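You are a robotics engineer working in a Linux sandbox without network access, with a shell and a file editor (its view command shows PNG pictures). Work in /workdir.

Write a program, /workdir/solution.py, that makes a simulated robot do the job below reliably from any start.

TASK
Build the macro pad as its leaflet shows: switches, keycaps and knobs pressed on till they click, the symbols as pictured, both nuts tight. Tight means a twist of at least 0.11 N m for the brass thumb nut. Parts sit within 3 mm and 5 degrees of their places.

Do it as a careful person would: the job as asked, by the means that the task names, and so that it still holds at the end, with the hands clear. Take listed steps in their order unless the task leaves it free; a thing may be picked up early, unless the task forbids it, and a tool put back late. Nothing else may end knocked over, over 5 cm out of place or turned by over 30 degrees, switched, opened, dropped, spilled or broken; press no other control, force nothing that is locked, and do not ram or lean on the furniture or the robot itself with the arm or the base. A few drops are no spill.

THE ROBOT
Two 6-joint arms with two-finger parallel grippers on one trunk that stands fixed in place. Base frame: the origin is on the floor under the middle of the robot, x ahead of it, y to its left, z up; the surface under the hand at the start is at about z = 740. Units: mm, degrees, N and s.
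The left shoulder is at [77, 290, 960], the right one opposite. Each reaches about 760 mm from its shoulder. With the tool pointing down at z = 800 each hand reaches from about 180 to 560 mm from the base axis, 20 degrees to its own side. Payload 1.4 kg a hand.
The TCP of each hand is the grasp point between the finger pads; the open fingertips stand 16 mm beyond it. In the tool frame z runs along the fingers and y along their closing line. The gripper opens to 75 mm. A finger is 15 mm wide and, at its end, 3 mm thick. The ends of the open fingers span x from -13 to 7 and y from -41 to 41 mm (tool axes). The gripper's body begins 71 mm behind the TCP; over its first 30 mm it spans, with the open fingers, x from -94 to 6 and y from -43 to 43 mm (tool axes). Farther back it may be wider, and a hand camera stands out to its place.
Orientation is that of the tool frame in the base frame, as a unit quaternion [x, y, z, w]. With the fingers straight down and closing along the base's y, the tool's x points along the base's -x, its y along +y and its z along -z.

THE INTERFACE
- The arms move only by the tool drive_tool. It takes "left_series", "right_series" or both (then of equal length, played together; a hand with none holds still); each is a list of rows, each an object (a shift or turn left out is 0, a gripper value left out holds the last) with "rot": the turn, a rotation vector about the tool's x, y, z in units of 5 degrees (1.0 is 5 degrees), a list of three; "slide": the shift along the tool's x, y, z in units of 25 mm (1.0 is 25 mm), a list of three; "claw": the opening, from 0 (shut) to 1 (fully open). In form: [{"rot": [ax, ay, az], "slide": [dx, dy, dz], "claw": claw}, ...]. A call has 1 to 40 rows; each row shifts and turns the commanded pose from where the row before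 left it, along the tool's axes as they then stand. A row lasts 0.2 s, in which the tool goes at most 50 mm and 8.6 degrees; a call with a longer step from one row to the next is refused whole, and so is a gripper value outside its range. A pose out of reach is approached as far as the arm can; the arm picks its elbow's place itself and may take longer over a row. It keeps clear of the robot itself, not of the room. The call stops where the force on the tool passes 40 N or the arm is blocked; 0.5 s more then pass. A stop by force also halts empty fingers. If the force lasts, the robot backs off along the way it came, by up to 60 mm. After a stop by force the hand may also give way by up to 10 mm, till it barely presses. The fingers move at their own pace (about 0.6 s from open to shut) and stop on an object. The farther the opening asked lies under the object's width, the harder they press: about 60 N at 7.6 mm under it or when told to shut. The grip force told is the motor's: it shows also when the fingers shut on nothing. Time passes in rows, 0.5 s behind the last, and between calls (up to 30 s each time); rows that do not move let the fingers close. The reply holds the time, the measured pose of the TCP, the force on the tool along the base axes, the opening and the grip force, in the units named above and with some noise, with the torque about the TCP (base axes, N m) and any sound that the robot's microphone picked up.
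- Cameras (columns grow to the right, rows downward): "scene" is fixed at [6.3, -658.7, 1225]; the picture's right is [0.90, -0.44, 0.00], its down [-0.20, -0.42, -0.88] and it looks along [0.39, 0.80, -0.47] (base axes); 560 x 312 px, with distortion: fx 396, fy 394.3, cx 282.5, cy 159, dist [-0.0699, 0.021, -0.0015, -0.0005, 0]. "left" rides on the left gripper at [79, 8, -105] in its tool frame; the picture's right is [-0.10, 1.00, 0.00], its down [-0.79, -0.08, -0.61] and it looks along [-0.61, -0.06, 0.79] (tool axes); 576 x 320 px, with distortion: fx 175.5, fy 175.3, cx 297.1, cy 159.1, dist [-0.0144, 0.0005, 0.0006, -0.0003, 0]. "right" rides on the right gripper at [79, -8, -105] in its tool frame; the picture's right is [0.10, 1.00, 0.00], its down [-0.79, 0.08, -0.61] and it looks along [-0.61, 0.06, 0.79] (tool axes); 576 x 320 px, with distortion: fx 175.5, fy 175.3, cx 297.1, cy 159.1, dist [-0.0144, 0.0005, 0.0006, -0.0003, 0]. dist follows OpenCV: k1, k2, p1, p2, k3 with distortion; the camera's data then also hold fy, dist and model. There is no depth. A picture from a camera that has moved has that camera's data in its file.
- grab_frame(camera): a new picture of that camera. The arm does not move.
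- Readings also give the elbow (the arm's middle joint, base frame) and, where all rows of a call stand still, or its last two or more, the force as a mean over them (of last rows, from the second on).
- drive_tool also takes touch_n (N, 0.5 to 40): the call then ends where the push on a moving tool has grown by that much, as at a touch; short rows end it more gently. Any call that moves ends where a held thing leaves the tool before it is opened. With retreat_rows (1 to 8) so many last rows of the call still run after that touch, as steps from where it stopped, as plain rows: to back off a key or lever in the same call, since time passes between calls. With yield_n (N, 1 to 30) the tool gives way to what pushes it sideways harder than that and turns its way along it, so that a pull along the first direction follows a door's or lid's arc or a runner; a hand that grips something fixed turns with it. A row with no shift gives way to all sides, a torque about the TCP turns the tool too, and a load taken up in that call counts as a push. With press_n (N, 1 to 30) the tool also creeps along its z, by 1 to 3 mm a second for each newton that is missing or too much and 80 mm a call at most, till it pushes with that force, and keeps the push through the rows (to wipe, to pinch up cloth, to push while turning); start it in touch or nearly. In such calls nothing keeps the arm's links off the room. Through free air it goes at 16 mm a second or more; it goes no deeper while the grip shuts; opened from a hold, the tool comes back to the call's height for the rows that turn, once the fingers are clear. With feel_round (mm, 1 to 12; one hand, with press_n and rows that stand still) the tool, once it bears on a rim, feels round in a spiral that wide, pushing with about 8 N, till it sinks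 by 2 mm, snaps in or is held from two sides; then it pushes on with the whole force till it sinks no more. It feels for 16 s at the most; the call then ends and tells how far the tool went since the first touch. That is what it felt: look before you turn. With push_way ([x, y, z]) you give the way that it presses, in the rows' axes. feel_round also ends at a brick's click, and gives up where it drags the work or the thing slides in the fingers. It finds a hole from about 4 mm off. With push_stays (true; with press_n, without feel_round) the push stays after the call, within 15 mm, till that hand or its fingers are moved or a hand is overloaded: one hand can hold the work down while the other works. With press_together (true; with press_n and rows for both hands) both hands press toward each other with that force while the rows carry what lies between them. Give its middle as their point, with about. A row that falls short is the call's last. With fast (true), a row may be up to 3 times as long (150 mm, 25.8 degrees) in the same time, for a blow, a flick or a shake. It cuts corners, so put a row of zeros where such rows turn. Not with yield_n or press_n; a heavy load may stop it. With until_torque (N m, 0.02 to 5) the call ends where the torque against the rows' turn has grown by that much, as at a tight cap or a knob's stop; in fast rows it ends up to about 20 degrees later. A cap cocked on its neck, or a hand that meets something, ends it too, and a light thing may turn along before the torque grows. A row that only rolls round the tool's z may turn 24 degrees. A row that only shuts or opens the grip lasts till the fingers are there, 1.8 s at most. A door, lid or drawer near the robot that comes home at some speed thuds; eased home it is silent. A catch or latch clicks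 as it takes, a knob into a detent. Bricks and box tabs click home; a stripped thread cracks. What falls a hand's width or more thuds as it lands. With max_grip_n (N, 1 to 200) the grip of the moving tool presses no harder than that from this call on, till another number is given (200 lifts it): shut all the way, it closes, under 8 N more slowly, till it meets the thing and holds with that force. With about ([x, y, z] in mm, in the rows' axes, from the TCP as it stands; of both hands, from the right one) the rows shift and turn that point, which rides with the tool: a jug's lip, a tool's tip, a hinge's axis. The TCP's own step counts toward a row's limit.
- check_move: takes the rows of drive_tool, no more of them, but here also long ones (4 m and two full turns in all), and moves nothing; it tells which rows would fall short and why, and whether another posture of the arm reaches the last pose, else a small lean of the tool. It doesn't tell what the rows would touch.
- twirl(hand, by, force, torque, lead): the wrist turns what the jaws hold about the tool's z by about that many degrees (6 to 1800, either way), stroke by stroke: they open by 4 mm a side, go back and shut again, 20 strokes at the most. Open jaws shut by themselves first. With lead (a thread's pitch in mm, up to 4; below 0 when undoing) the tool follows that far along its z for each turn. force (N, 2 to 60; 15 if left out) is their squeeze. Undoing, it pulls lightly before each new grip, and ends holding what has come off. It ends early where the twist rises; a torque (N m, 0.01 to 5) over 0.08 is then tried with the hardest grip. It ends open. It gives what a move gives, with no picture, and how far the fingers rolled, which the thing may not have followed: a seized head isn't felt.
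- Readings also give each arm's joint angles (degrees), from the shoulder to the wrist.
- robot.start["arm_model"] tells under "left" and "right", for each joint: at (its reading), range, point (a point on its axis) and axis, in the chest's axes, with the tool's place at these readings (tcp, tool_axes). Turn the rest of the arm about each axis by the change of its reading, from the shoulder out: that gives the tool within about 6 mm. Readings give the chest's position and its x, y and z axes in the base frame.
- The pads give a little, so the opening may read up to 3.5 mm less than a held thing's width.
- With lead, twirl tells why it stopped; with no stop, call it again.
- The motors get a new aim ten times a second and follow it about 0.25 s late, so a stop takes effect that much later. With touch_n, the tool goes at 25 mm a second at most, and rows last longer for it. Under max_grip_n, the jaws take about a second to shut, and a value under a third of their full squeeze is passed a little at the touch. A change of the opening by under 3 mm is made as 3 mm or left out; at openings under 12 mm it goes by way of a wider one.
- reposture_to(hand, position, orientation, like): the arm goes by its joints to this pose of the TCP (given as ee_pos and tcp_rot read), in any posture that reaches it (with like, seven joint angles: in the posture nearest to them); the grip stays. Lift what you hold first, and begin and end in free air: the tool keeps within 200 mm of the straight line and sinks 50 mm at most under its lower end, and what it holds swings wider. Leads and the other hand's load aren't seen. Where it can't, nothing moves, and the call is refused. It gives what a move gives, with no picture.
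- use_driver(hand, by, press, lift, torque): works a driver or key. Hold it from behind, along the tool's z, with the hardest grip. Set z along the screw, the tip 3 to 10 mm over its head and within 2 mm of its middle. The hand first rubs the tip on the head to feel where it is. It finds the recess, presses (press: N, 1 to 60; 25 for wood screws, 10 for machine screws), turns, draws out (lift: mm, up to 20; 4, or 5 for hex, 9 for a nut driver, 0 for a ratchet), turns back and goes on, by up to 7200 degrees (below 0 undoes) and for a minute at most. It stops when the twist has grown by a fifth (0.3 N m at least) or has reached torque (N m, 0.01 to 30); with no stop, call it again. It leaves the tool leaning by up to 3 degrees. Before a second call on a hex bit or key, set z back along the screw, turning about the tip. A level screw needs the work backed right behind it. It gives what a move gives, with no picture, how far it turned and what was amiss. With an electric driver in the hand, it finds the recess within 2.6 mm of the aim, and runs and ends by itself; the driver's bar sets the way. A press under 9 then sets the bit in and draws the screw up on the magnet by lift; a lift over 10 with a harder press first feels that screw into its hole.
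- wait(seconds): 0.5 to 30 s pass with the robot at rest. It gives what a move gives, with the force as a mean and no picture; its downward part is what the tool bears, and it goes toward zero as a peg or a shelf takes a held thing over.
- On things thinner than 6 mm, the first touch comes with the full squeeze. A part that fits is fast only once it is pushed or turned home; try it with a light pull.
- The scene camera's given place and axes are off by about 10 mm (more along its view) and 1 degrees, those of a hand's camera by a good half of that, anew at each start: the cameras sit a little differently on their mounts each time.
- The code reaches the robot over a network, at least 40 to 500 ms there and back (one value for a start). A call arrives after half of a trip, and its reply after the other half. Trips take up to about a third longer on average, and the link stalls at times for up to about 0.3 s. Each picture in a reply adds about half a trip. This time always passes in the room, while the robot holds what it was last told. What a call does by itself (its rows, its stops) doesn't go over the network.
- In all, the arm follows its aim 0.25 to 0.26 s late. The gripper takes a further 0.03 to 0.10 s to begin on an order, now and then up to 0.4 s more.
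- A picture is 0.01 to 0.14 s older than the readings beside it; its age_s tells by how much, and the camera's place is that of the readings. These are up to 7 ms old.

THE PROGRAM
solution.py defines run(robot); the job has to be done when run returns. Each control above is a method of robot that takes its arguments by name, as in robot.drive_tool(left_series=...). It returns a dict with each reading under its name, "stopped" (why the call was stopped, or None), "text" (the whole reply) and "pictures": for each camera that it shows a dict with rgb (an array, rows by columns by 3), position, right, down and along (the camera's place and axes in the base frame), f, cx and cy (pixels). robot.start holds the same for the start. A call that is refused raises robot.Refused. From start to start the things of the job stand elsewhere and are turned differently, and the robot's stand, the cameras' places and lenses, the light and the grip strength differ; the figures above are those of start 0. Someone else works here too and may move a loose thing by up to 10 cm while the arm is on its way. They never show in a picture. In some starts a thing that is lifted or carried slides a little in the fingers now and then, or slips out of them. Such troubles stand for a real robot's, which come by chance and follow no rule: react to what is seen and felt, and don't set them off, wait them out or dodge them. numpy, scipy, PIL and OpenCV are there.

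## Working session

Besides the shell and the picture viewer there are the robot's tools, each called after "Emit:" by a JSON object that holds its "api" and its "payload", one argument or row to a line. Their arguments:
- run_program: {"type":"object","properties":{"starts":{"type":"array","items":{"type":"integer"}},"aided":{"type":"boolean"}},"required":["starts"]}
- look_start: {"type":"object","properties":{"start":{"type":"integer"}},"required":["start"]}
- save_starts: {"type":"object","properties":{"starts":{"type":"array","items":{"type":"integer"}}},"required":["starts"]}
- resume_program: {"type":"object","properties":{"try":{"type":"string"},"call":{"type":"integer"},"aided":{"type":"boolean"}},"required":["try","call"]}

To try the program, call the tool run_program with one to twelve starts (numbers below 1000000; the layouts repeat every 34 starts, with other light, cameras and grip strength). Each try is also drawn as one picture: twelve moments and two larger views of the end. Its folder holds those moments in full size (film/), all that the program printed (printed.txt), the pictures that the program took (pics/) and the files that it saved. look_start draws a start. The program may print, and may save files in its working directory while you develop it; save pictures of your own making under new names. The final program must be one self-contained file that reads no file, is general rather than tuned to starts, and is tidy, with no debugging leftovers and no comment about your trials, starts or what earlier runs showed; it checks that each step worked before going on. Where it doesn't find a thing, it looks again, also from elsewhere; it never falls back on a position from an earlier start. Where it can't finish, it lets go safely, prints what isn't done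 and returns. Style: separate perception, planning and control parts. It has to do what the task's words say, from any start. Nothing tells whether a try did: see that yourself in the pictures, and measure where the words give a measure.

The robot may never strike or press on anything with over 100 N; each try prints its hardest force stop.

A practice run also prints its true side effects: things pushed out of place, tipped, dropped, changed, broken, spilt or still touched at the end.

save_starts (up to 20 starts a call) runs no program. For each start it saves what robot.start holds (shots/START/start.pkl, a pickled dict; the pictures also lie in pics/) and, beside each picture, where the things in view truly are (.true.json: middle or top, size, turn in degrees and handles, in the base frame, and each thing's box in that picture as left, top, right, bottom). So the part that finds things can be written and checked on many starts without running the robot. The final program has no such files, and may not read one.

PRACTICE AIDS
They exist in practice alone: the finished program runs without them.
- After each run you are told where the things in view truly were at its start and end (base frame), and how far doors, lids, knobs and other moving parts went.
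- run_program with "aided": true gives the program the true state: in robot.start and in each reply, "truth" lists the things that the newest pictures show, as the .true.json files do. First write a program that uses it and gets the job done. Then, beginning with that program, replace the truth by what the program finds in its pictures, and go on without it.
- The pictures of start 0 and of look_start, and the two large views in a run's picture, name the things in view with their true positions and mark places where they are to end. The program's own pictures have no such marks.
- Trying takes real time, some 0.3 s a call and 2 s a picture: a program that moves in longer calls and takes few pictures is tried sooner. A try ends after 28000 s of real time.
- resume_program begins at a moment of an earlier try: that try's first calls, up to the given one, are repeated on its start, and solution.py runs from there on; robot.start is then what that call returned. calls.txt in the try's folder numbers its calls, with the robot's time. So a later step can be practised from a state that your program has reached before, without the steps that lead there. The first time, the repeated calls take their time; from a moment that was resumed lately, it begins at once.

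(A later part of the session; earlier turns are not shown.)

```bash
cd /workdir; cat src/g_planning.py src/h_arm.py
```

```text
# =============================================================================
# Planning: how to take a part, and where to put it down on the way
# =============================================================================
YAWS = np.arange(-180, 180, 15.0)
LEANS = np.array([-35, -25, -12, 0, 10, 20, 30, 38, 45.0])
DOWN = np.array([[tool_down(yaw, lean) for lean in LEANS] for yaw in YAWS])
HOVER = 22.0
REGRASP_COST = 9.0
BULK = np.vstack([corners(*piece) for piece in (PALM, SLIDEWAY, CAMERA, WRIST)])
OUTER = np.vstack([BULK, corners((-4, -41, 0), (7, 41, 16)), (0, 0, -270)])


def hand_points(opening):
    """Points on the hand's surface, close together near the fingertips, and the room that each needs."""
    points = []
    for z in (16, 13, 10, 7, 3, -1, -6, -12, -22, -35, -50):
        back, thick = (np.interp(-z, -FINGER[:, 0], FINGER[:, i]) for i in (1, 2))
        across = np.linspace(back, FINGER_FRONT, 5 if z > 0 else 6)
        points += [(x, side * (opening / 2 + t), z) for x in across for side in (-1, 1) for t in (0, thick)]
    points += [(x, y, -64) for x in np.linspace(-94, 8, 6) for y in np.linspace(-47, 47, 5)]
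    points = np.vstack([points, BULK])
    return points, np.clip(0.06 * (np.linalg.norm(points - (0, 0, FINGER_TIP), axis=1) - 20), 0, 7)


def outer_points(tools):
    """The corners of the hand in one pose or in each of a stack."""
    return OUTER @ np.swapaxes(tools[..., :3, :3], -1, -2) + tools[..., None, :3, 3]


class Leaflet:
    """The leaflet behind the board, a sheet that leans back from its foot. Till it has been seen,
    it is taken to stand close to the board."""

    def __init__(self):
        self.stand((BOARD[0] + 60, 0), 0)

    def stand(self, foot, yaw):
        width, height = LEAFLET
        self.pose = pose(rot_z(yaw) @ rot_y(LEAFLET_LEAN), (*foot, TABLE_Z))
        self.normal = -self.pose[:3, 0]
        self.sheet = box(self.pose, (-3, -width - 4, 0), (3, width + 4, height))
        self.solid = (*box(self.pose, (-2, -width - 6, -60), (150, width + 6, height + 5)), 0)

    def room(self, tools):
        return distance(outer_points(tools), self.solid).min(-1)


class Part:
    """A small part, and the seat that it has been put on, if any. One that is `lost` needs a new look.
    The `guesses` are what else it might have been taken for: (merit, kind, pose), its own kind first."""

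    def __init__(self, guesses):
        (_, self.kind, self.pose), self.guesses = guesses[0], guesses
        self.seat, self.lost = None, False
        self.votes = np.zeros(4)

    @property
    def upright(self):
        return tilt_of(self.pose) < 10

    def vote(self, picture):
        """Weighs a keycap's symbol in one more picture. Tells whether that turned the keycap."""
        if self.kind.family != "keycap" or not self.upright:
            return False
        self.votes += symbol_votes(picture, self.kind, self.pose)
        best = self.votes.argmax()
        self.pose, self.votes = self.pose @ pose(rot_z(90 * best)), np.roll(self.votes, -best)
        return best != 0

    @property
    def legible(self):
        return self.kind.family != "keycap" or not self.upright or self.votes[0] - self.votes[1:].max() > 45

    def solid(self):
        half = self.kind.width / 2
        return self.pose, np.array([half, half, self.kind.height / 2]), 1.5 if self.kind.period else half


class Seat:
    """A place on the case. The part's underside is at the height `mouth` as it enters and has found its way
    once it is `sunk` lower. The `forces` press it down to `home`; a nut is screwed down instead."""
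    SIZES = {"switch": (0.0, 1.5, -6.0, (15,)), "keycap": (9.8, 1.0, 7.0, (14, 22)),
             "nut": (STUD_HEIGHT, 1.7, FRAME_HEIGHT, ()), "knob": (SHAFT_HEIGHT, 0.9, 6.5, (12, 20, 28))}
    YAW = -90.0

    def __init__(self, case, kind, y):
        self.case, self.kind, self.y = case, kind, y
        self.mouth, self.sunk, self.home, self.forces = self.SIZES[kind.family]

    def at(self, height):
        return self.case.pose @ pose(rot_z(self.YAW), (0, self.y, height + self.kind.height / 2))


def distance(points, solid):
    """How far points lie outside a box whose upright edges are rounded."""
    T, half, radius = solid
    out = np.abs((points - T[:3, 3]) @ T[:3, :3]) - half
    for a, b, rounding in ((0, 1, radius), (0, 2, 0)):
        u, v = out[..., a] + rounding, out[..., b] + rounding
        out[..., a] = np.hypot(np.maximum(u, 0), np.maximum(v, 0)) + np.minimum(np.maximum(u, v), 0) - rounding
    return out[..., 0]


def clearance(tools, opening, solids):
    """The room between the hand and the table or these solids, for each of a stack of tool poses."""
    local, room = hand_points(opening)
    points = local @ tools[:, :3, :3].transpose(0, 2, 1) + tools[:, None, :3, 3]
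    least = (points[..., 2] - TABLE_Z - room).min(1)
    for solid in solids:
        T, half, _ = solid
        near = np.linalg.norm(points[..., :2] - T[:2, 3], axis=-1) < np.linalg.norm(half) + 15
        near &= points[..., 2] < T[2, 3] + np.abs(T[2, :3]) @ half + 15
        gaps = np.full(near.shape, 15.0)
        gaps[near] = distance(points[near], solid)
        least = np.minimum(least, (gaps - room).min(1))
    return least


def room_cost(room):
    return np.where(room > -0.5, np.maximum(2.5 - room, 0) ** 2, np.inf)


def reach_cost(arm, tools, hover=HOVER, ease=16.0):
    """A stretched arm is unsteady: the cost grows as the joints' margin falls under `ease`."""
    above = tools.copy()
    above[..., 2, 3] += hover
    margin = np.minimum(arm.margin(tools), arm.margin(above) + 3)
    return np.where(margin > 1, (np.maximum(ease - margin, 0) / 5) ** 2, np.inf) + arm.crowding(tools)


def lean_cost(leans):
    return np.where(leans > 0, leans / 14, -leans / 9)


def tool_poses(R, middles, offset):
    """Tool poses of orientations R that have a part's middle at this offset; stacks are broadcast."""
    places = middles - (R @ np.asarray(offset, float)[..., None])[..., 0]
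    T = np.zeros(places.shape[:-1] + (4, 4))
    T[..., :3, :3], T[..., :3, 3], T[..., 3, 3] = R, places, 1
    return T


def pad_point(lean):
    """Where a part's middle should lie between the finger pads: near the lowest corner of a leaning hand."""
    return np.stack(np.broadcast_arrays(1.5 + 2.5 * np.clip(np.divide(lean, 20), -1.4, 1), 0.0, 13.0), -1)


def square_yaws(kind, R):
    """The yaws of the tool at which the fingers close squarely on the part's sides."""
    if not kind.period and abs(R[2, 2]) > 0.97:
        return YAWS
    normals = R.T[:2] if kind.period else [unit(np.cross(UP, R[:, 2]))]
    return np.array([wrap(np.degrees(np.arctan2(-n[0], n[1])) + half) for n in normals if abs(n[2]) < 0.5
                     for half in (0, 180)])


def squared(kind, R):
    """The part's orientation in the tool frame once the fingers have pressed its sides flat."""
    normal = max(R.T[:2], key=lambda n: abs(n[1])) if kind.period else unit(np.eye(3)[1] - R[1, 2] * R[:, 2])
    return exp_rot(np.cross(normal * np.sign(normal[1]), (0, 1, 0))) @ R


def free_spots(solids):
    """Places on the mat, off the case's way, where a part may be put down, and a cost for the cramped ones."""
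    spots = np.array([(x, y, 8) for x in np.arange(-96, 97, 24.0) for y in np.arange(-275, 276, 25.0)])
    spots = spots[~inside(spots, (90, 160), (CASE_X, 0))]
    room = np.min([distance(spots, solid) for solid in solids[1:]], axis=0)
    return spots[room > 21], 0.1 * np.maximum(45 - room[room > 21], 0)


def free_spot(arm, solids):
    """A pose of the tool, as it leans now, in which it sets the held part down on a free place."""
    spots, cramped = free_spots(solids)
    axes = np.array([rot_z(yaw) @ arm.tool[:3, :3] for yaw in YAWS])
    tools = tool_poses(axes, spots[:, None], arm.hold[:3, 3])
    costs = reach_cost(arm, tools) + cramped[:, None] + np.linalg.norm(spots - arm.tool[:3, 3], axis=1)[:, None] / 200
    tools, costs = tools.reshape(-1, 4, 4), costs.ravel()
    best = np.argsort(costs)[:60]
    return tools[best[(costs[best] + np.minimum(room_cost(clearance(tools[best], 28, solids[1:])), 50)).argmin()]]


class Grip:
    """One way to take a part: the arm, the tool's pose and the part's pose in the tool frame."""

    def __init__(self, arm, part, tool, yaw, lean, opening, square, cost):
        self.arm, self.tool, self.yaw, self.lean = arm, tool, yaw, lean
        self.opening, self.square, self.cost = opening, square, cost
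        self.hold = inverse(tool) @ part.pose
        if square:
            self.hold[:3, :3] = squared(part.kind, self.hold[:3, :3])


class Planner:
    """Chooses the next pick of a part, and either its seat or a free spot on the mat to take it to.
    After failures, `whim` adds chance to the costs, so that other ways get their turn."""
    SHIFTS = [((0, 0, 0), 0.0), ((0, 0, 1.4), 0.7), ((-2.5, 0, 0.5), 2.0), ((2.5, 0, 0.5), 2.0)]
    GAPS = [(5.0, 0.0), (3.0, 1.5), (1.8, 4.0)]

    def __init__(self, arms, solids, part, seat, whim):
        self.arms, self.solids, self.part, self.kind, self.seat = arms, solids, part, part.kind, seat
        self.whim = whim
        self.grips = sorted(self._grips(), key=lambda grip: grip.cost)
        self.entries = [self._entry_costs(arm) for arm in arms]

    def _grips(self):
        R, middle = self.part.pose[:3, :3], self.part.pose[:3, 3]
        middle = middle + UP * (self.kind is SWITCH and self.part.upright)
        true_yaws = square_yaws(self.kind, R)
        others = [yaw for yaw in YAWS if np.abs(wrap(true_yaws - yaw)).min(initial=90) > 10]
        if abs(R[2, 2]) < 0.97:
            others += list(wrap(true_yaws + 90))
        for i, yaw in enumerate(np.r_[true_yaws, others]):
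            square = i < len(true_yaws)
            skew = abs(wrap(true_yaws - yaw, 90)).min(initial=20)
            leans = LEANS if square else LEANS[2:]
            width = np.ptp(self.kind.points @ (R.T @ tool_down(yaw)[:, 1]))
            axes = np.array([tool_down(yaw, lean) for lean in leans])
            offsets = pad_point(leans * (R[2, 2] > 0.97 or not square))[:, None] + [shift for shift, _ in self.SHIFTS]
            tools = tool_poses(axes[:, None], middle, offsets)
            flat = tools.reshape(-1, 4, 4)
            reach = [reach_cost(arm, tools) for arm in self.arms]
            if not np.isfinite(reach).any():
                continue
            shut = clearance(flat, width, self.solids)
            costs = np.array([room_cost(np.minimum(clearance(flat, width + 2 * gap, self.solids), shut)) + extra
                              for gap, extra in self.GAPS]).reshape(len(self.GAPS), *tools.shape[:2])
            costs += np.array([extra for _, extra in self.SHIFTS]) + skew / 6
            for arm, arm_cost in zip(self.arms, reach):
                for j, lean in enumerate(leans):
                    total = costs[:, j] + arm_cost[j]
                    gap, shift = np.unravel_index(total.argmin(), total.shape)
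                    if np.isfinite(total.min()):
                        yield Grip(arm, self.part, tools[j, shift], yaw, lean, width + 2 * self.GAPS[gap][0], square,
                                   total.min() + self.whim())

    def _entry_costs(self, arm):
        """The cost of fitting the part, for each yaw (from the case's) and lean of the tool."""
        entry = self.seat.at(self.seat.mouth)
        tools = tool_poses(self.seat.case.pose[:3, :3] @ DOWN, entry[:3, 3], pad_point(LEANS))
        cost = reach_cost(arm, tools, 12, 23) + lean_cost(LEANS)
        possible = np.isfinite(cost)
        tools[..., 2, 3] -= 3
        room = clearance(tools[possible], self.kind.width + 2, self.solids)
        cost[possible] += np.where(room > -2.5, np.maximum(2 - room, 0), np.inf)
        return cost + self.whim(cost.shape)

    def _fits(self, spin):
        """The yaws, as indices, at which a tool that is turned by `spin` from the part can fit it."""
        if not self.kind.period:
            return np.arange(len(YAWS))
        return np.flatnonzero(np.abs(wrap(YAWS - spin - self.seat.YAW, self.kind.period)) < 7.6)

    def _entry(self, arm, R, yaw, lean):
        """The least cost, and the yaw for it, of fitting an upright part of orientation R from this grip."""
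        fits = self._fits(yaw - yaw_of(R))
        costs = self.entries[self.arms.index(arm)][fits, np.searchsorted(LEANS, lean)]
        return costs.min(), YAWS[fits[costs.argmin()]]

    def direct(self):
        """The best way straight to the seat: (cost, grip, yaw of the tool there)."""
        ways = [(np.inf, None, None)]
        for grip in self.grips if self.part.upright else []:
            if grip.square:
                cost, yaw = self._entry(grip.arm, self.part.pose, grip.yaw, grip.lean)
                ways.append((grip.cost + cost, grip, yaw))
        return min(ways, key=lambda way: way[0])

    def _landing(self, R):
        """The tilt in which a part let go in this orientation comes to rest, and the risk that it does not."""
        tilt = tilt_of(R)
        rest = min(self.kind.rests, key=lambda rest: abs(rest - tilt) - 6 * (rest == 0))
        return rest, ((rest - tilt) / 11) ** 2 + 8 * (abs(rest - tilt) > 33)

    def _next_grips(self, R):
        """For a part at rest in orientation R: (arm's index, yaw, lean's index, cost of what is then left)."""
        tilt = tilt_of(R)
        for yaw in square_yaws(self.kind, R):
            for j, lean in enumerate(LEANS):
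                for i, arm in enumerate(self.arms):
                    if tilt < 1:
                        left = self._entry(arm, R, yaw, lean)[0]
                    else:
                        turned = [tool_down(0, end) @ tool_down(yaw, lean).T @ R for end in LEANS[[0, -1]]]
                        left = min(REGRASP_COST * (1.5 + 1.5 * np.ceil(rest / 110) + 3 * (rest > tilt - 20)) + risk
                                   for rest, risk in map(self._landing, turned))
                    if np.isfinite(left):
                        yield i, yaw, j, left

    def staged(self):
        """The best way to a spot on the mat that brings the part nearer to its seat: (cost, grip, tool's pose there)."""
        spots, cramped = free_spots(self.solids)
        tools = tool_poses(DOWN, spots[:, None, None], pad_point(0))
        reach = np.array([reach_cost(arm, tools) for arm in self.arms])
        prospects, ways = {}, []
        for grip in self.grips:
            for j, lean in enumerate(LEANS):
                R = tool_down(0, lean) @ grip.hold[:3, :3]
                rest, risk = self._landing(R)
                if lean != grip.lean and (self.part.upright or not grip.square):
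                    continue
                R = turn(unit(np.cross(UP, R[:, 2])), np.radians(rest - tilt_of(R))) @ R if tilt_of(R) % 180 > 0.1 else R
                key = rest, tuple(np.rint(wrap(square_yaws(self.kind, R)[:1]) / 15)), round(yaw_of(R) / 15) * bool(
                    self.kind.period), tuple(np.rint(R[:, 2]))
< truncated lines 306-341 >
..., BOARD - 60) - point[:2]) / 60
            for other in others:
                cost += 8 * np.exp(-((rays - unit(point - other.eye)) ** 2).sum(1) / 0.5 ** 2)
            cost += 10 * behind(point - 3 * UP, point - far * rays, [solid[:2] for solid in solids])
            ways += [(value, arm, tool) for value, tool in zip(cost, tools) if np.isfinite(value)]
    for _, arm, tool in sorted(ways, key=lambda way: way[0]):
        if arm.leaflet.room(tool) > 20 and clearance(tool[None], LOOK_OPENING, solids)[0] > 7:
            return arm, tool
    return None, None


def best_grasp(arms, solids, places, yaws, opening, offset, whim):
    """The cheapest way to have a point of the hand at each of these poses in turn: (cost, arm, yaw, lean)."""
    leans = LEANS[3:8]
    axes = np.array([[tool_down(yaw, lean) for lean in leans] for yaw in yaws])
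    tools = np.array([T @ tool_poses(axes, np.zeros(3), offset) for T in places])
    room = room_cost(clearance(tools[0].reshape(-1, 4, 4), opening, solids)).reshape(axes.shape[:2])
    costs = np.array([reach_cost(arm, tools, 15, 23).sum(0) + room + lean_cost(leans) for arm in arms])
    costs += whim(costs.shape)
    arm, yaw, lean = np.unravel_index(costs.argmin(), costs.shape)
    return costs.min(), arms[arm], yaws[yaw], leans[lean]


def nut_tool(middle, yaw, lean):
    """The tool's pose for turning a nut by its knurled rim."""
    return tool_poses(tool_down(yaw, lean), middle + 2 * UP, pad_point(lean) - 1.5 * UP)


def best_stroke(arms, solids, middle):
    """The longest easy stroke round a nut: the arm, the tool's lean and its yaws, clockwise."""
    yaws, ways = np.arange(200, -201, -5.0), []
    for lean in LEANS[3:7]:
        tools = np.array([nut_tool(middle, yaw, lean) for yaw in yaws])
        free = clearance(tools, NUT.width + 9, solids) > 0
        for arm in arms:
            easy = np.r_[False, free & (arm.margin(tools) > 9) & (arm.crowding(tools) < 4), False]
            for first, last in np.flatnonzero(np.diff(easy)).reshape(-1, 2):
                spare = max(0, last - first - (25 if lean else 37)) // 2
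                stroke = yaws[first + spare:last - spare]
                ways.append((np.ptp(stroke) - 2 * lean + spare, arm, lean, stroke))
    return max(ways, key=lambda way: way[0], default=(0, None, 0, []))[1:]


# =============================================================================
# Control: one arm
# =============================================================================
class Trouble(Exception):
    """A step did not go as planned."""


class Missing(Trouble):
    """A thing is not where it was, or has left the fingers."""


class Arm:
    """Drives one arm in its joint space, against the joints' friction and softness."""
    STIFFNESS = np.array([80, 80, 80, 10, 10, 10.0])      # N m / rad
    STICKY = np.radians([0.5, 0.25, 0.3, 1.0, 1.0, 1.0])  # how readily each joint is used for a correction
    MOST_LEAD = np.radians([[-1], [1]]) * [1.0, 1.5, 1.5, 2.0, 2.0, 4.0]
    KICK = np.radians([0.2, 0.3, 0.4, 0.4, 0.4, 0.4])
    SAFE_Z = 75.0
    SHORT = "out of reach"

    def __init__(self, robot, hand, leaflet):
        self.robot, self.hand, self.leaflet = robot, hand, leaflet
        self.held = self.hold = None
        self.clicks, self.parked = 0, False
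        self.side = 1 if hand == "left" else -1
        self.kinematics = Kinematics(robot.start, hand)
        self.model = HandModel(self.kinematics, Picture(robot.start["pictures"][hand]))
        self.q = self.aim = self.kinematics.zero
        self.command = self.kinematics.tool
        self.band = np.radians([[-0.27, -0.95, -0.9, -0.2, -0.38, -0.33], [0.27, 0.95, 0.3, 0.55, 0.38, 0.33]])
        self.read(robot.start)

    @property
    def lead(self):
        return self.aim - self.q

    @property
    def tool(self):
        return self.model.tool(self.q, self.lead)

    def set_joints(self, q):
        self.model.moved(q - self.q)
        self.q = q

    def read(self, reply):
        def value(name):
            return reply[f"{self.hand}_{name}"]

        q = np.radians(value("joint angles"))[Kinematics.JOINTS]
        T, J = self.kinematics.jacobian(q)
        error = difference(T, pose(Rotation.from_quat(value("tcp_rot")).as_matrix(), value("ee_pos")))
        weight = np.r_[np.full(3, 15.0), np.full(3, 1000.0)]
        J = J * weight[:, None]
        self.set_joints(q + np.linalg.solve(J.T @ J + 1500 ** 2 * np.eye(6), J.T @ (weight * error)))
        self.opening, self.grip, self.force = value("opening"), value("grip_force"), np.array(value("contact_force"))
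        self.torque = np.array(value("wrist_torque"))
        sounds = [line for line in reply["text"].splitlines() if line.startswith("heard")]
        self.clicks += sum("snap" in line or "click" in line for line in sounds)
        log("reply", self, reply)

    def margin(self, T):
        return self.kinematics.margin(self.model.joints(T))

    def resync(self):
        self.aim, self.command = self.q, self.kinematics.forward(self.q)

    def play(self, aims, opening=None, **options):
        """Commands these joint angles, a row each. Returns why the arm stopped early, if it did."""
        path, command, last = [], self.command, self.aim
        for aim in aims:
            size = difference(command, self.kinematics.forward(aim))
            count = int(max(np.linalg.norm(size[:3]) / 42, np.degrees(np.linalg.norm(size[3:])) / 7.5)) + 1
            for i in range(1, count + 1):
                q = last + (aim - last) * i / count
                step = inverse(command) @ self.kinematics.forward(q)
                step[:3, 3] = step[:3, 3].round(1)
                rot = (np.degrees(log_rot(step[:3, :3])) / 5).round(2)
                row = {"rot": rot.tolist(), "slide": (step[:3, 3] / 25).tolist()}
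                if opening is not None:
                    row["claw"] = float(np.clip(opening / WIDEST, 0, 1))
                command = command @ pose(exp_rot(np.radians(rot) * 5), step[:3, 3])
                path.append((row, q, command))
            last = aim
        for i in range(0, len(path), 40):
            part = path[i:i + 40]
            reply = self.robot.drive_tool(**{f"{self.hand}_series": [row for row, _, _ in part]}, **options)
            self.read(reply)
            _, self.aim, self.command = part[-1]
            stopped = reply["stopped"] or (self.SHORT if self.SHORT in reply["text"] else None)
            if stopped:
                self.resync()
            self.check_hold(stopped)
            if stopped:
                return stopped
        return None

    def check_hold(self, stopped):
        """What has left the fingers is taken to lie somewhere under them."""
        if self.held and (self.opening < 9 or "left the tool" in (stopped or "")):
            lost, self.held = self.held, None
            lost.pose = shifted(lost.pose, ((self.tool @ self.hold)[:3, 3] - lost.pose[:3, 3]) * (1, 1, 0))
            lost.lost = True
            raise Missing("something has slipped out of the fingers")

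    def fingers(self, opening, rows=1, **options):
        """Works the fingers, with every joint resting in the middle of its friction."""
        return self.play([self.q + self.band.mean(0)] * rows, opening, **options)

    def follow(self, joints, opening=None, **options):
        """Goes through these joint angles, aiming ahead of each by as much as friction holds back."""
        lead, last, aims, run = self.lead, self.q, [], np.zeros(6)
        for q in joints:
            step = q - last
            run = np.where(run * step > 0, run, 0) + step
            lead = np.clip(lead + np.where(np.abs(run) > 0.003, 4 * step, 0), *self.band)
            aims.append(q + lead)
            last = q
        stopped = self.play(aims, opening, **options)
        if not stopped:
            for j in np.flatnonzero(np.abs(run) > 0.04):
                way = int(run[j] > 0)
                self.band[way, j] += 0.15 * np.clip(self.lead[j] - self.band[way, j], -0.01, 0.01)
        return stopped

    def crowding(self, tools):
        """A cost that grows as the hand nears the robot's own plinth or shoulder."""
        room = np.minimum(self.plinth_room(tools), self.shoulder_room(tools))
        return np.where(room > 4, (np.maximum(28 - room, 0) / 7) ** 2, np.inf)

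    def plinth_room(self, tools):
        points = outer_points(inverse(self.model.base) @ tools)
        u, v = points[..., 0] - PLINTH[0], points[..., 2] - PLINTH[1]
        return (np.hypot(np.maximum(u, 0), np.maximum(v, 0)) + np.minimum(np.maximum(u, v), 0)).min(-1)

    def shoulder_room(self, tools):
        camera = (inverse(self.model.base) @ tools @ self.model.mount)[..., :2, 3]
        return np.linalg.norm(camera - self.kinematics.points[0, :2], axis=-1) - SHOULDER_ROOM

    def within_reach(self, T):
        """The pose, drawn toward the shoulder as far as it takes to reach it."""
        inward = unit((apply(self.model.base, self.kinematics.points[0]) - T[:3, 3]) * (1, 1, 0))
        poses = np.array([shifted(T, inward * d) for d in range(0, 80, 3)])
        return poses[np.argmax(np.minimum(self.margin(poses), 3))]

    def eased(self, T, floor):
        """A pose on the way, moved clear of the things on the table, the leaflet and the robot."""
        T = raised(T, max(0, floor - T[2, 3]))
        T = shifted(T, self.leaflet.normal * max(0, 22 - self.leaflet.room(T)))
        T = shifted(T, np.array([0.7, 0, 0.7]) * max(0, 22 - self.plinth_room(T)))
        return self.within_reach(shifted(T, np.array([1.2, 0, 0]) * max(0, 15 - self.shoulder_room(T))))

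    @staticmethod
    def line(start, end, step):
        """Poses along the straight line between two."""
        way = difference(start, end)
        count = int(max(np.linalg.norm(way[:3]), np.degrees(np.linalg.norm(way[3:])) * 4) / step) + 1
        return np.array([nudged(start, way * (i + 1) / count) for i in range(count)])

    def slide(self, T, step=10.0, **options):
        """A straight move."""
        joints = self.model.joints(self.line(self.tool, T, step))
        if self.kinematics.margin(joints).min() < -5:
            raise Trouble("a pose is out of reach")
        return self.follow(joints, **options)

    def route(self, T, height):
        """Joint angles for the way up, across at this height and down to the pose."""
        now = self.tool
        tops = [raised(P, max(0, height - P[2, 3])) for P in (now, T)]
        up, down = ([self.within_reach(P) for P in self.line(*ends, 12)] for ends in ((now, tops[0]), (T, tops[1])))
        start, end = self.model.joints(np.array([up[-1], down[-1]]))
        count = int(np.degrees(np.abs(end - start) * (2, 2, 1.5, 1, 1, 1)).max() / 7) + 1
        across = []
        for i in range(1, count):
            q = start + (end - start) * i / count
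            eased = self.model.joints(self.eased(self.model.tool(q), height))
            across.append(eased if self.kinematics.margin(eased) > 0 and np.abs(eased - q).max() < 1 else q)
        return [*self.model.joints(np.array(up)), *across, end, *self.model.joints(np.array(down[::-1] + [T]))]

    def travel(self, T, opening=None):
        """Goes to the pose over the things on the table; where the arm falls short on the way, it tries higher."""
        for height in (self.SAFE_Z, self.SAFE_Z + 30):
            stopped = self.follow(self.route(T, height), opening)
            if not stopped or stopped == self.SHORT and np.linalg.norm(self.error(T)[:3]) < 20:
                return
            if stopped != self.SHORT:
                break
            if self.crowding(self.tool) > 0:
                self.slide(shifted(self.tool, (30, 0, 10)))
        raise Trouble(f"the {self.hand} arm was stopped: {stopped}")

    def rise(self, height):
        return self.slide(self.within_reach(raised(self.tool, height)), 5)

    def park(self):
        """Goes out of the other arm's way, high over the table's side."""
        if not self.parked:
            self.travel(self.model.base @ pose(tool_down(20 * self.side), (260, 450 * self.side, 960)))
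            self.parked = True

    def correct(self, error, point):
        """One small step that takes out this error of a point of the hand, by the nimbler joints."""
        weight = np.r_[np.full(3, 1 / 0.4), np.full(3, 1 / np.radians(1.0))]
        J = self.model.jacobian(self.q, self.lead, point) * weight[:, None]
        scale = self.STICKY * max(1.0, np.linalg.norm(error[:3]) / 3, np.degrees(np.linalg.norm(error[3:])))
        step = np.linalg.solve(J.T @ J + np.diag(scale ** -2), J.T @ (weight * error))
        edge_lead = np.where(step > 0, self.band[1], self.band[0])
        wanted = np.clip(np.abs(step) / np.radians(0.15), 0, 1)
        slack = np.maximum((0.5 * edge_lead - self.lead) * np.sign(step), 0) * np.sign(step)
        lead = self.lead + 0.8 * step + wanted ** 2 * slack
        return self.play([self.q + np.clip(lead, *(self.band + self.MOST_LEAD))])

    def settle(self, T, across=0.7, along=1.0, point=(0, 0, 10), tries=12):
        """Corrects till a point of the hand is within these distances, level and in height, of its goal."""
        for attempt in range(tries + 1):
            error = self.error(T, point)
            if (np.linalg.norm(error[:2]) < across and abs(error[2]) < along
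                    and np.linalg.norm(error[3:]) < np.radians(1.5)):
                return True
            if attempt < tries:
                error[2] = np.sign(error[2]) * max(abs(error[2]) - along / 3, 0)
                if self.correct(error, apply(self.tool, point)):
                    break
        return False

    def error(self, T, point=(0, 0, 10)):
        offset = pose(p=point)
        return difference(self.tool @ offset, T @ offset)

    def peck(self, T, trim, lift, depth):
        """Lifts the hand and lowers it through the pose T. Every joint makes its last move the same way each
        time, so the hand lands where it did before, but for the change of `trim`."""
        above, through, below = self.model.joints(np.array([raised(T, h) for h in (lift, 1.5, -depth)]))
        way = np.where(np.abs(below - above) > 0.002, np.sign(below - above), (1, 1, 1, 1, -1, 1))
        ahead, back = (np.where(way * side > 0, self.band[1], self.band[0]) for side in (1, -1))
        extra = np.linalg.solve(self.model.jacobian(self.q, 0, T[:3, 3]), trim)
        out = above - way * np.maximum(self.KICK - np.abs(through - above), 0) + back + extra
        down = [through + (below - through) * share + ahead + extra for share in np.linspace(0, 1, 4)]
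        return self.play([self.q + back + extra, out, out, down[0], *down])

    def load(self, force, point, torque=(0, 0, 0)):
        """The change of aim with which the hand pushes with this force (N) and torque (N m) at a point."""
        J = self.model.jacobian(self.q, self.lead, point)
        return J.T @ np.r_[np.asarray(force) / 1000, torque] / self.STIFFNESS
```

```bash
cd /workdir; sed -n 300,345p src/g_planning.py; cat src/e_estimation.py src/i_cell.py
```

```text
                rest, risk = self._landing(R)
                if lean != grip.lean and (self.part.upright or not grip.square):
                    continue
                R = turn(unit(np.cross(UP, R[:, 2])), np.radians(rest - tilt_of(R))) @ R if tilt_of(R) % 180 > 0.1 else R
                key = rest, tuple(np.rint(wrap(square_yaws(self.kind, R)[:1]) / 15)), round(yaw_of(R) / 15) * bool(
                    self.kind.period), tuple(np.rint(R[:, 2]))
                if key not in prospects:
                    prospects[key] = np.full(reach.shape[1:3], np.inf)
                    for i, yaw, k, left in self._next_grips(R):
                        costs = np.roll(reach[i, :, :, k], -round(yaw / 15), axis=1) + left
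                        prospects[key] = np.minimum(prospects[key], costs)
                costs = reach[self.arms.index(grip.arm), :, :, j] + prospects[key]
                costs = costs + cramped[:, None] + np.linalg.norm(spots - self.part.pose[:3, 3], axis=1)[:, None] / 300
                costs += grip.cost + risk + REGRASP_COST + abs(lean) / 40
                for best in np.argsort(costs, axis=None)[:6]:
                    spot, yaw = np.unravel_index(best, costs.shape)
                    ways.append((costs[spot, yaw], grip, spots[spot], DOWN[yaw, j]))
        best = np.inf, None, None
        for cost, grip, spot, axes in sorted(ways, key=lambda way: way[0]):
            if cost >= best[0]:
                break
            tool = resting(self.kind, axes @ grip.hold[:3, :3], spot) @ inverse(grip.hold)
            tool[2, 3] += max(0, 1.2 - apply(tool, hand_points(0)[0])[:, 2].min())
            cost += room_cost(clearance(tool[None], grip.opening, self.solids[1:]) - 1)[0]
            best = min(best, (cost, grip, tool), key=lambda way: way[0])
        return best


SIGHT = rot_y(-23) @ UP                   # the line from the camera that runs clear of the fingers, in tool axes
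LOOK_OPENING = 20.0


def best_view(arms, solids, point, distances, others, whim):
    """The arm and the tool's pose for a picture of the point, from another side than these pictures."""
    ways = []
    for arm in arms:
        for rank, far in enumerate(distances):
            tools = tool_poses(DOWN[:, 2:7].reshape(-1, 3, 3), point, arm.model.mount[:3, 3] + far * SIGHT)
            rays = tools[:, :3, :3] @ SIGHT
            cost = reach_cost(arm, tools, 0) + 2 * arm.crowding(tools) + 2 * rank + 3 * arm.parked + whim(len(tools))
            cost += ((np.degrees(np.arccos(-rays[:, 2])) - 35) / 14) ** 2
            cost += tools[:, :2, 0] @ (np.clip(point[:2], -BOARD + 60, BOARD - 60) - point[:2]) / 60
            for other in others:
                cost += 8 * np.exp(-((rays - unit(point - other.eye)) ** 2).sum(1) / 0.5 ** 2)
            cost += 10 * behind(point - 3 * UP, point - far * rays, [solid[:2] for solid in solids])
            ways += [(value, arm, tool) for value, tool in zip(cost, tools) if np.isfinite(value)]


# =============================================================================
# Perception: where a hand truly is
# =============================================================================
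class HandModel:
    """Maps joint readings to the true pose of the camera and the tool in the world. A Kalman filter
    learns the errors of the stand, the wrist and the joints from the pictures."""
    STAND, WRIST, OFFSET, GAIN, LEAD, LOCAL = (slice(i, i + 6) for i in range(0, 36, 6))
    MIDDLE = np.radians([15, 40, 80, 60, 90, 0])
    LOCAL_SPREAD = np.radians([0.15, 0.15, 0.2, 0.25, 0.2, 0.3])

    def __init__(self, kinematics, picture):
        self.kinematics = kinematics
        self.given_mount = inverse(kinematics.tool) @ picture.reported
        self.mount, self.mount_covariance = self.given_mount, spread((5, 5, 6), 0.5)
        self.begin(np.eye(4))

    def begin(self, board):
        """Starts afresh from a rough pose of the board in the base frame."""
        self.stand = inverse(board)
        self.x = np.zeros(36)
        self.x[self.LEAD] = (-0.4, 0, 0, 0, 0, 0)
        self.P = np.diag(np.r_[np.diag(spread((1, 1, 3), 0.3)), np.diag(spread(5, 2)),
                               np.radians([1, 1, 1.5, 2, 2, 2]) ** 2, np.full(6, 0.015 ** 2),
                               np.full(6, 0.25 ** 2), self.LOCAL_SPREAD ** 2])
        H = carry(self.stand[:3, 3])
        self.P[self.STAND, self.STAND] += H @ spread((12, 12, 0), (0, 0, 2)) @ H.T

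    @property
    def base(self):
        """The base frame's pose in the world."""
        return nudged(self.stand, self.x[self.STAND])

    def _camera_on_wrist(self):
        return nudged(np.eye(4), self.x[self.WRIST]) @ self.given_mount

    def _shift(self, lead):
        return self.x[self.OFFSET] + self.x[self.LOCAL] + self.x[self.LEAD] * np.clip(lead, -0.012, 0.012)

    def _true_joints(self, q, lead):
        return q + self._shift(lead) + self.x[self.GAIN] * (q - self.MIDDLE)

    def camera(self, q, lead):
        return self.base @ self.kinematics.forward(self._true_joints(q, lead)) @ self._camera_on_wrist()

    def tool(self, q, lead=0.0):
        return self.camera(q, lead) @ inverse(self.mount)

    def joints(self, T, lead=0.0):
        """The readings at which the tool has the pose T, or each pose of a stack."""
        q = self.kinematics.solve(inverse(self.base) @ T @ self.mount @ inverse(self._camera_on_wrist()))
        return self.MIDDLE + (q - self._shift(lead) - self.MIDDLE) / (1 + self.x[self.GAIN])

    def jacobian(self, q, lead, point):
        """How a point that rides with the hand moves, in the world, with each joint."""
        base = self.base
        T, J = self.kinematics.jacobian(self._true_joints(q, lead))
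        R = np.kron(np.eye(2), base[:3, :3])
        return carry(point - apply(base, T[:3, 3])) @ R @ J

    def predict(self, q, lead):
        """The camera's pose, its covariance and its derivative by the filter's state."""
        camera, base = self.camera(q, lead), self.base
        eye = camera[:3, 3]
        wrist = base @ self.kinematics.forward(self._true_joints(q, lead))
        J = self.jacobian(q, lead, eye)
        H = np.hstack([carry(eye - base[:3, 3]), carry(eye - wrist[:3, 3]) @ np.kron(np.eye(2), wrist[:3, :3]),
                       J, J * (q - self.MIDDLE), J * np.clip(lead, -0.012, 0.012), J])
        return camera, H @ self.P @ H.T, H

    def moved(self, step):
        """What was learned of the last posture fades with the way that the joints go."""
        keep = np.ones(36)
        keep[self.LOCAL] = np.exp(-0.02 - np.linalg.norm(step) / 1.5 - np.abs(step))
        self.x = self.x * keep
        self.P = self.P * np.outer(keep, keep)
        self.P[self.LOCAL, self.LOCAL] += np.diag((1 - keep[self.LOCAL] ** 2) * self.LOCAL_SPREAD ** 2)

    def learn(self, H, step, before, after):
        """Takes in a fit that moved the camera by `step` and narrowed its covariance."""
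        information = np.linalg.inv(after) - np.linalg.inv(before)
        gain = self.P @ H.T @ np.linalg.inv(np.eye(6) + information @ (H @ self.P @ H.T + spread(0.1, 0.03)))
        self.x = self.x + gain @ np.linalg.solve(after, step)
        self.P = self.P - gain @ information @ H @ self.P
        self.P = (self.P + self.P.T) / 2

    def fit_mount(self, picture, opening):
        """Refines the camera's place on the hand from the outline of the empty fingers."""
        picture.pose = self.mount
        wide = self.mount_covariance[2, 2] > 4
        fit = EdgeFit(picture, self.mount_covariance, [Body(finger_edges(opening))]).run(14 if wide else 4)
        if fit.share_found() > 0.55:
            self.mount, self.mount_covariance = picture.pose, fit.block(picture) + spread(0.03, 0.001)
        return fit.share_found() > 0.55


# =============================================================================
# Control: both arms and what is known of the room
# =============================================================================
def planar(shift, turn_deg):
    return spread((shift, shift, 0.01), (0.002, 0.002, turn_deg))


class Cell:
    """Takes pictures and keeps the poses of the hands, the case and the frame up to date."""

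    def __init__(self, robot):
        self.robot = robot
        self.leaflet = Leaflet()
        self.arms = [Arm(robot, hand, self.leaflet) for hand in HANDS]
        self.parts = []
        self.framed = False
        self.board = Body(board_edges())
        self.case = Body(case_edges(), pose(p=(CASE_X, 0, CASE_HEIGHT)), planar(1, 0.4),
                         [box(np.eye(4), (*-PLATE, -CASE_HEIGHT), (*PLATE, 0))])
        self.frame = Body(frame_edges(), pose(p=(FRAME_X, 0, RAIL_HEIGHT)), planar(1, 0.4), frame_boxes())

    def use(self, arm):
        """Makes room for one arm to work."""
        self.arms[1 - self.arms.index(arm)].park()
        arm.parked = False

    def loose(self, kind=None):
        return [part for part in self.parts if not part.seat and kind in (None, part.kind)]

    def count(self, kind):
        return sum(part.kind is kind for part in self.parts)

    def forget(self, part):
        self.parts = [other for other in self.parts if other is not part]

    def fixtures(self):
        """The board, then all else but the leaflet and the small parts, as boxes."""
        frame = slab(self.frame.pose, PLATE, -RAIL_HEIGHT, FRAME_HEIGHT)
        return board_boxes() + posts(self.case.pose) + self.case.solids()[:1] + [frame]

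    def solids(self, but=None):
        """All that a hand could run into, the board first."""
        return ([(T, half, 0) for T, half in self.fixtures()] + [self.leaflet.solid]
                + [part.solid() for part in self.parts if part is not but])

    def floor(self, points):
        """The height on which a part would lie at these points."""
        height = ground(points)
        level = np.concatenate([np.asarray(points, float)[..., :2], height[..., None]], -1)
        for body, top in ((self.case, 0), (self.frame, FRAME_HEIGHT)):
            over = inside(apply(inverse(body.pose), level), PLATE)
            height = np.where(over, np.maximum(height, body.pose[2, 3] + top), height)
        return height

    def snap(self, arm):
        reply = self.robot.grab_frame(camera=arm.hand)
        log("frame", arm, reply)
        return Picture(reply["pictures"][arm.hand])

    def mask(self, arm, picture):
        picture.pose = arm.model.mount
        for hull in hand_hulls(arm.opening):
            picture.hide(hull)

    def locate(self, arm, picture, widen=0.0, least=0.45):
        """Fits the camera's pose, and those of the case and the frame, to a picture. Tells whether they suit it."""
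        predicted, covariance, H = arm.model.predict(arm.q, arm.lead)
        covariance = 2 * covariance + spread(0.5 + widen, 0.15 + widen / 4)
        bodies = [self.board, self.case] + [self.frame] * (not self.framed and arm.held is not self.frame)
        sigma = np.sqrt(np.diag(covariance) + np.diag(self.case.covariance) * (1, 1, 1, 0, 0, 0))
        reach = np.clip(2.5 * picture.K[0, 0] * (sigma[:3].max() / max(predicted[2, 3], 100) + sigma[3:].max()), 4, 36)
        before, hidden = [body.pose for body in bodies], picture.hidden.copy()
        screens = [part.solid()[:2] for part in self.parts if part is not arm.held]
        if arm.held is self.frame:
            screens.append(box(arm.tool @ arm.hold, (*-PLATE - 1.5, 0), (*PLATE + 1.5, FRAME_HEIGHT)))
        elif arm.held:
            picture.pose = arm.model.mount
            picture.hide(apply(arm.hold, 1.1 * arm.held.kind.points))
        picture.pose = predicted
        fit = EdgeFit(picture, covariance, bodies, screens).run(reach)
        picture.hidden = hidden
        strays = [body for body in bodies[1:] if body.seen > 70 and body.found < 0.25 * body.seen]
        steady = [body for body in bodies if body not in strays]
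        suits = sum(body.found for body in steady) > least * (sum(body.seen for body in steady) + 10)
        log("locate", suits, [(body.found, body.seen) for body in bodies], difference(predicted, picture.pose))
        for body, T in zip(bodies[1:], before[1:]):
            if suits and body in steady:
                body.covariance = fit.block(body) + planar(0.05, 0.02)
                body.lost &= body.found < 40
            else:
                near = distance(picture.eye, (T, np.r_[PLATE, 0], 0)) < 200
                body.pose, body.lost = T, body.lost or suits and near
        if suits:
            arm.model.learn(H, difference(predicted, picture.pose), covariance, fit.block(picture))
        else:
            picture.pose = predicted
        self.follow_case()
        return suits

    def look(self, arm):
        picture = self.snap(arm)
        self.mask(arm, picture)
        picture.located = self.locate(arm, picture) or self.board.seen > 40 and self.locate(arm, picture, 5)
        picture.scenery = scenery(self.case.pose, self.frame.pose)
        return picture

    def follow_case(self):
        """What is on the case goes with it."""
        if self.framed:
            self.frame.pose = self.case.pose
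        for part in self.parts:
            if part.seat:
                part.pose = part.seat.at(part.seat.home)

    def update_case(self):
        """The edges that the case shows, with what has been put on it."""
        filled = [part.seat.y for part in self.parts if part.seat]
        self.case.edges = case_edges([i for i, y in enumerate(SOCKETS_Y) if y not in filled])
        if self.framed:
            self.case.edges = frame_edges(False)
            self.case.boxes = self.case.boxes[:1] + frame_boxes()
        self.follow_case()

    def doubt_case(self, shift):
        self.case.covariance = self.case.covariance + planar(shift, shift / 2)
```

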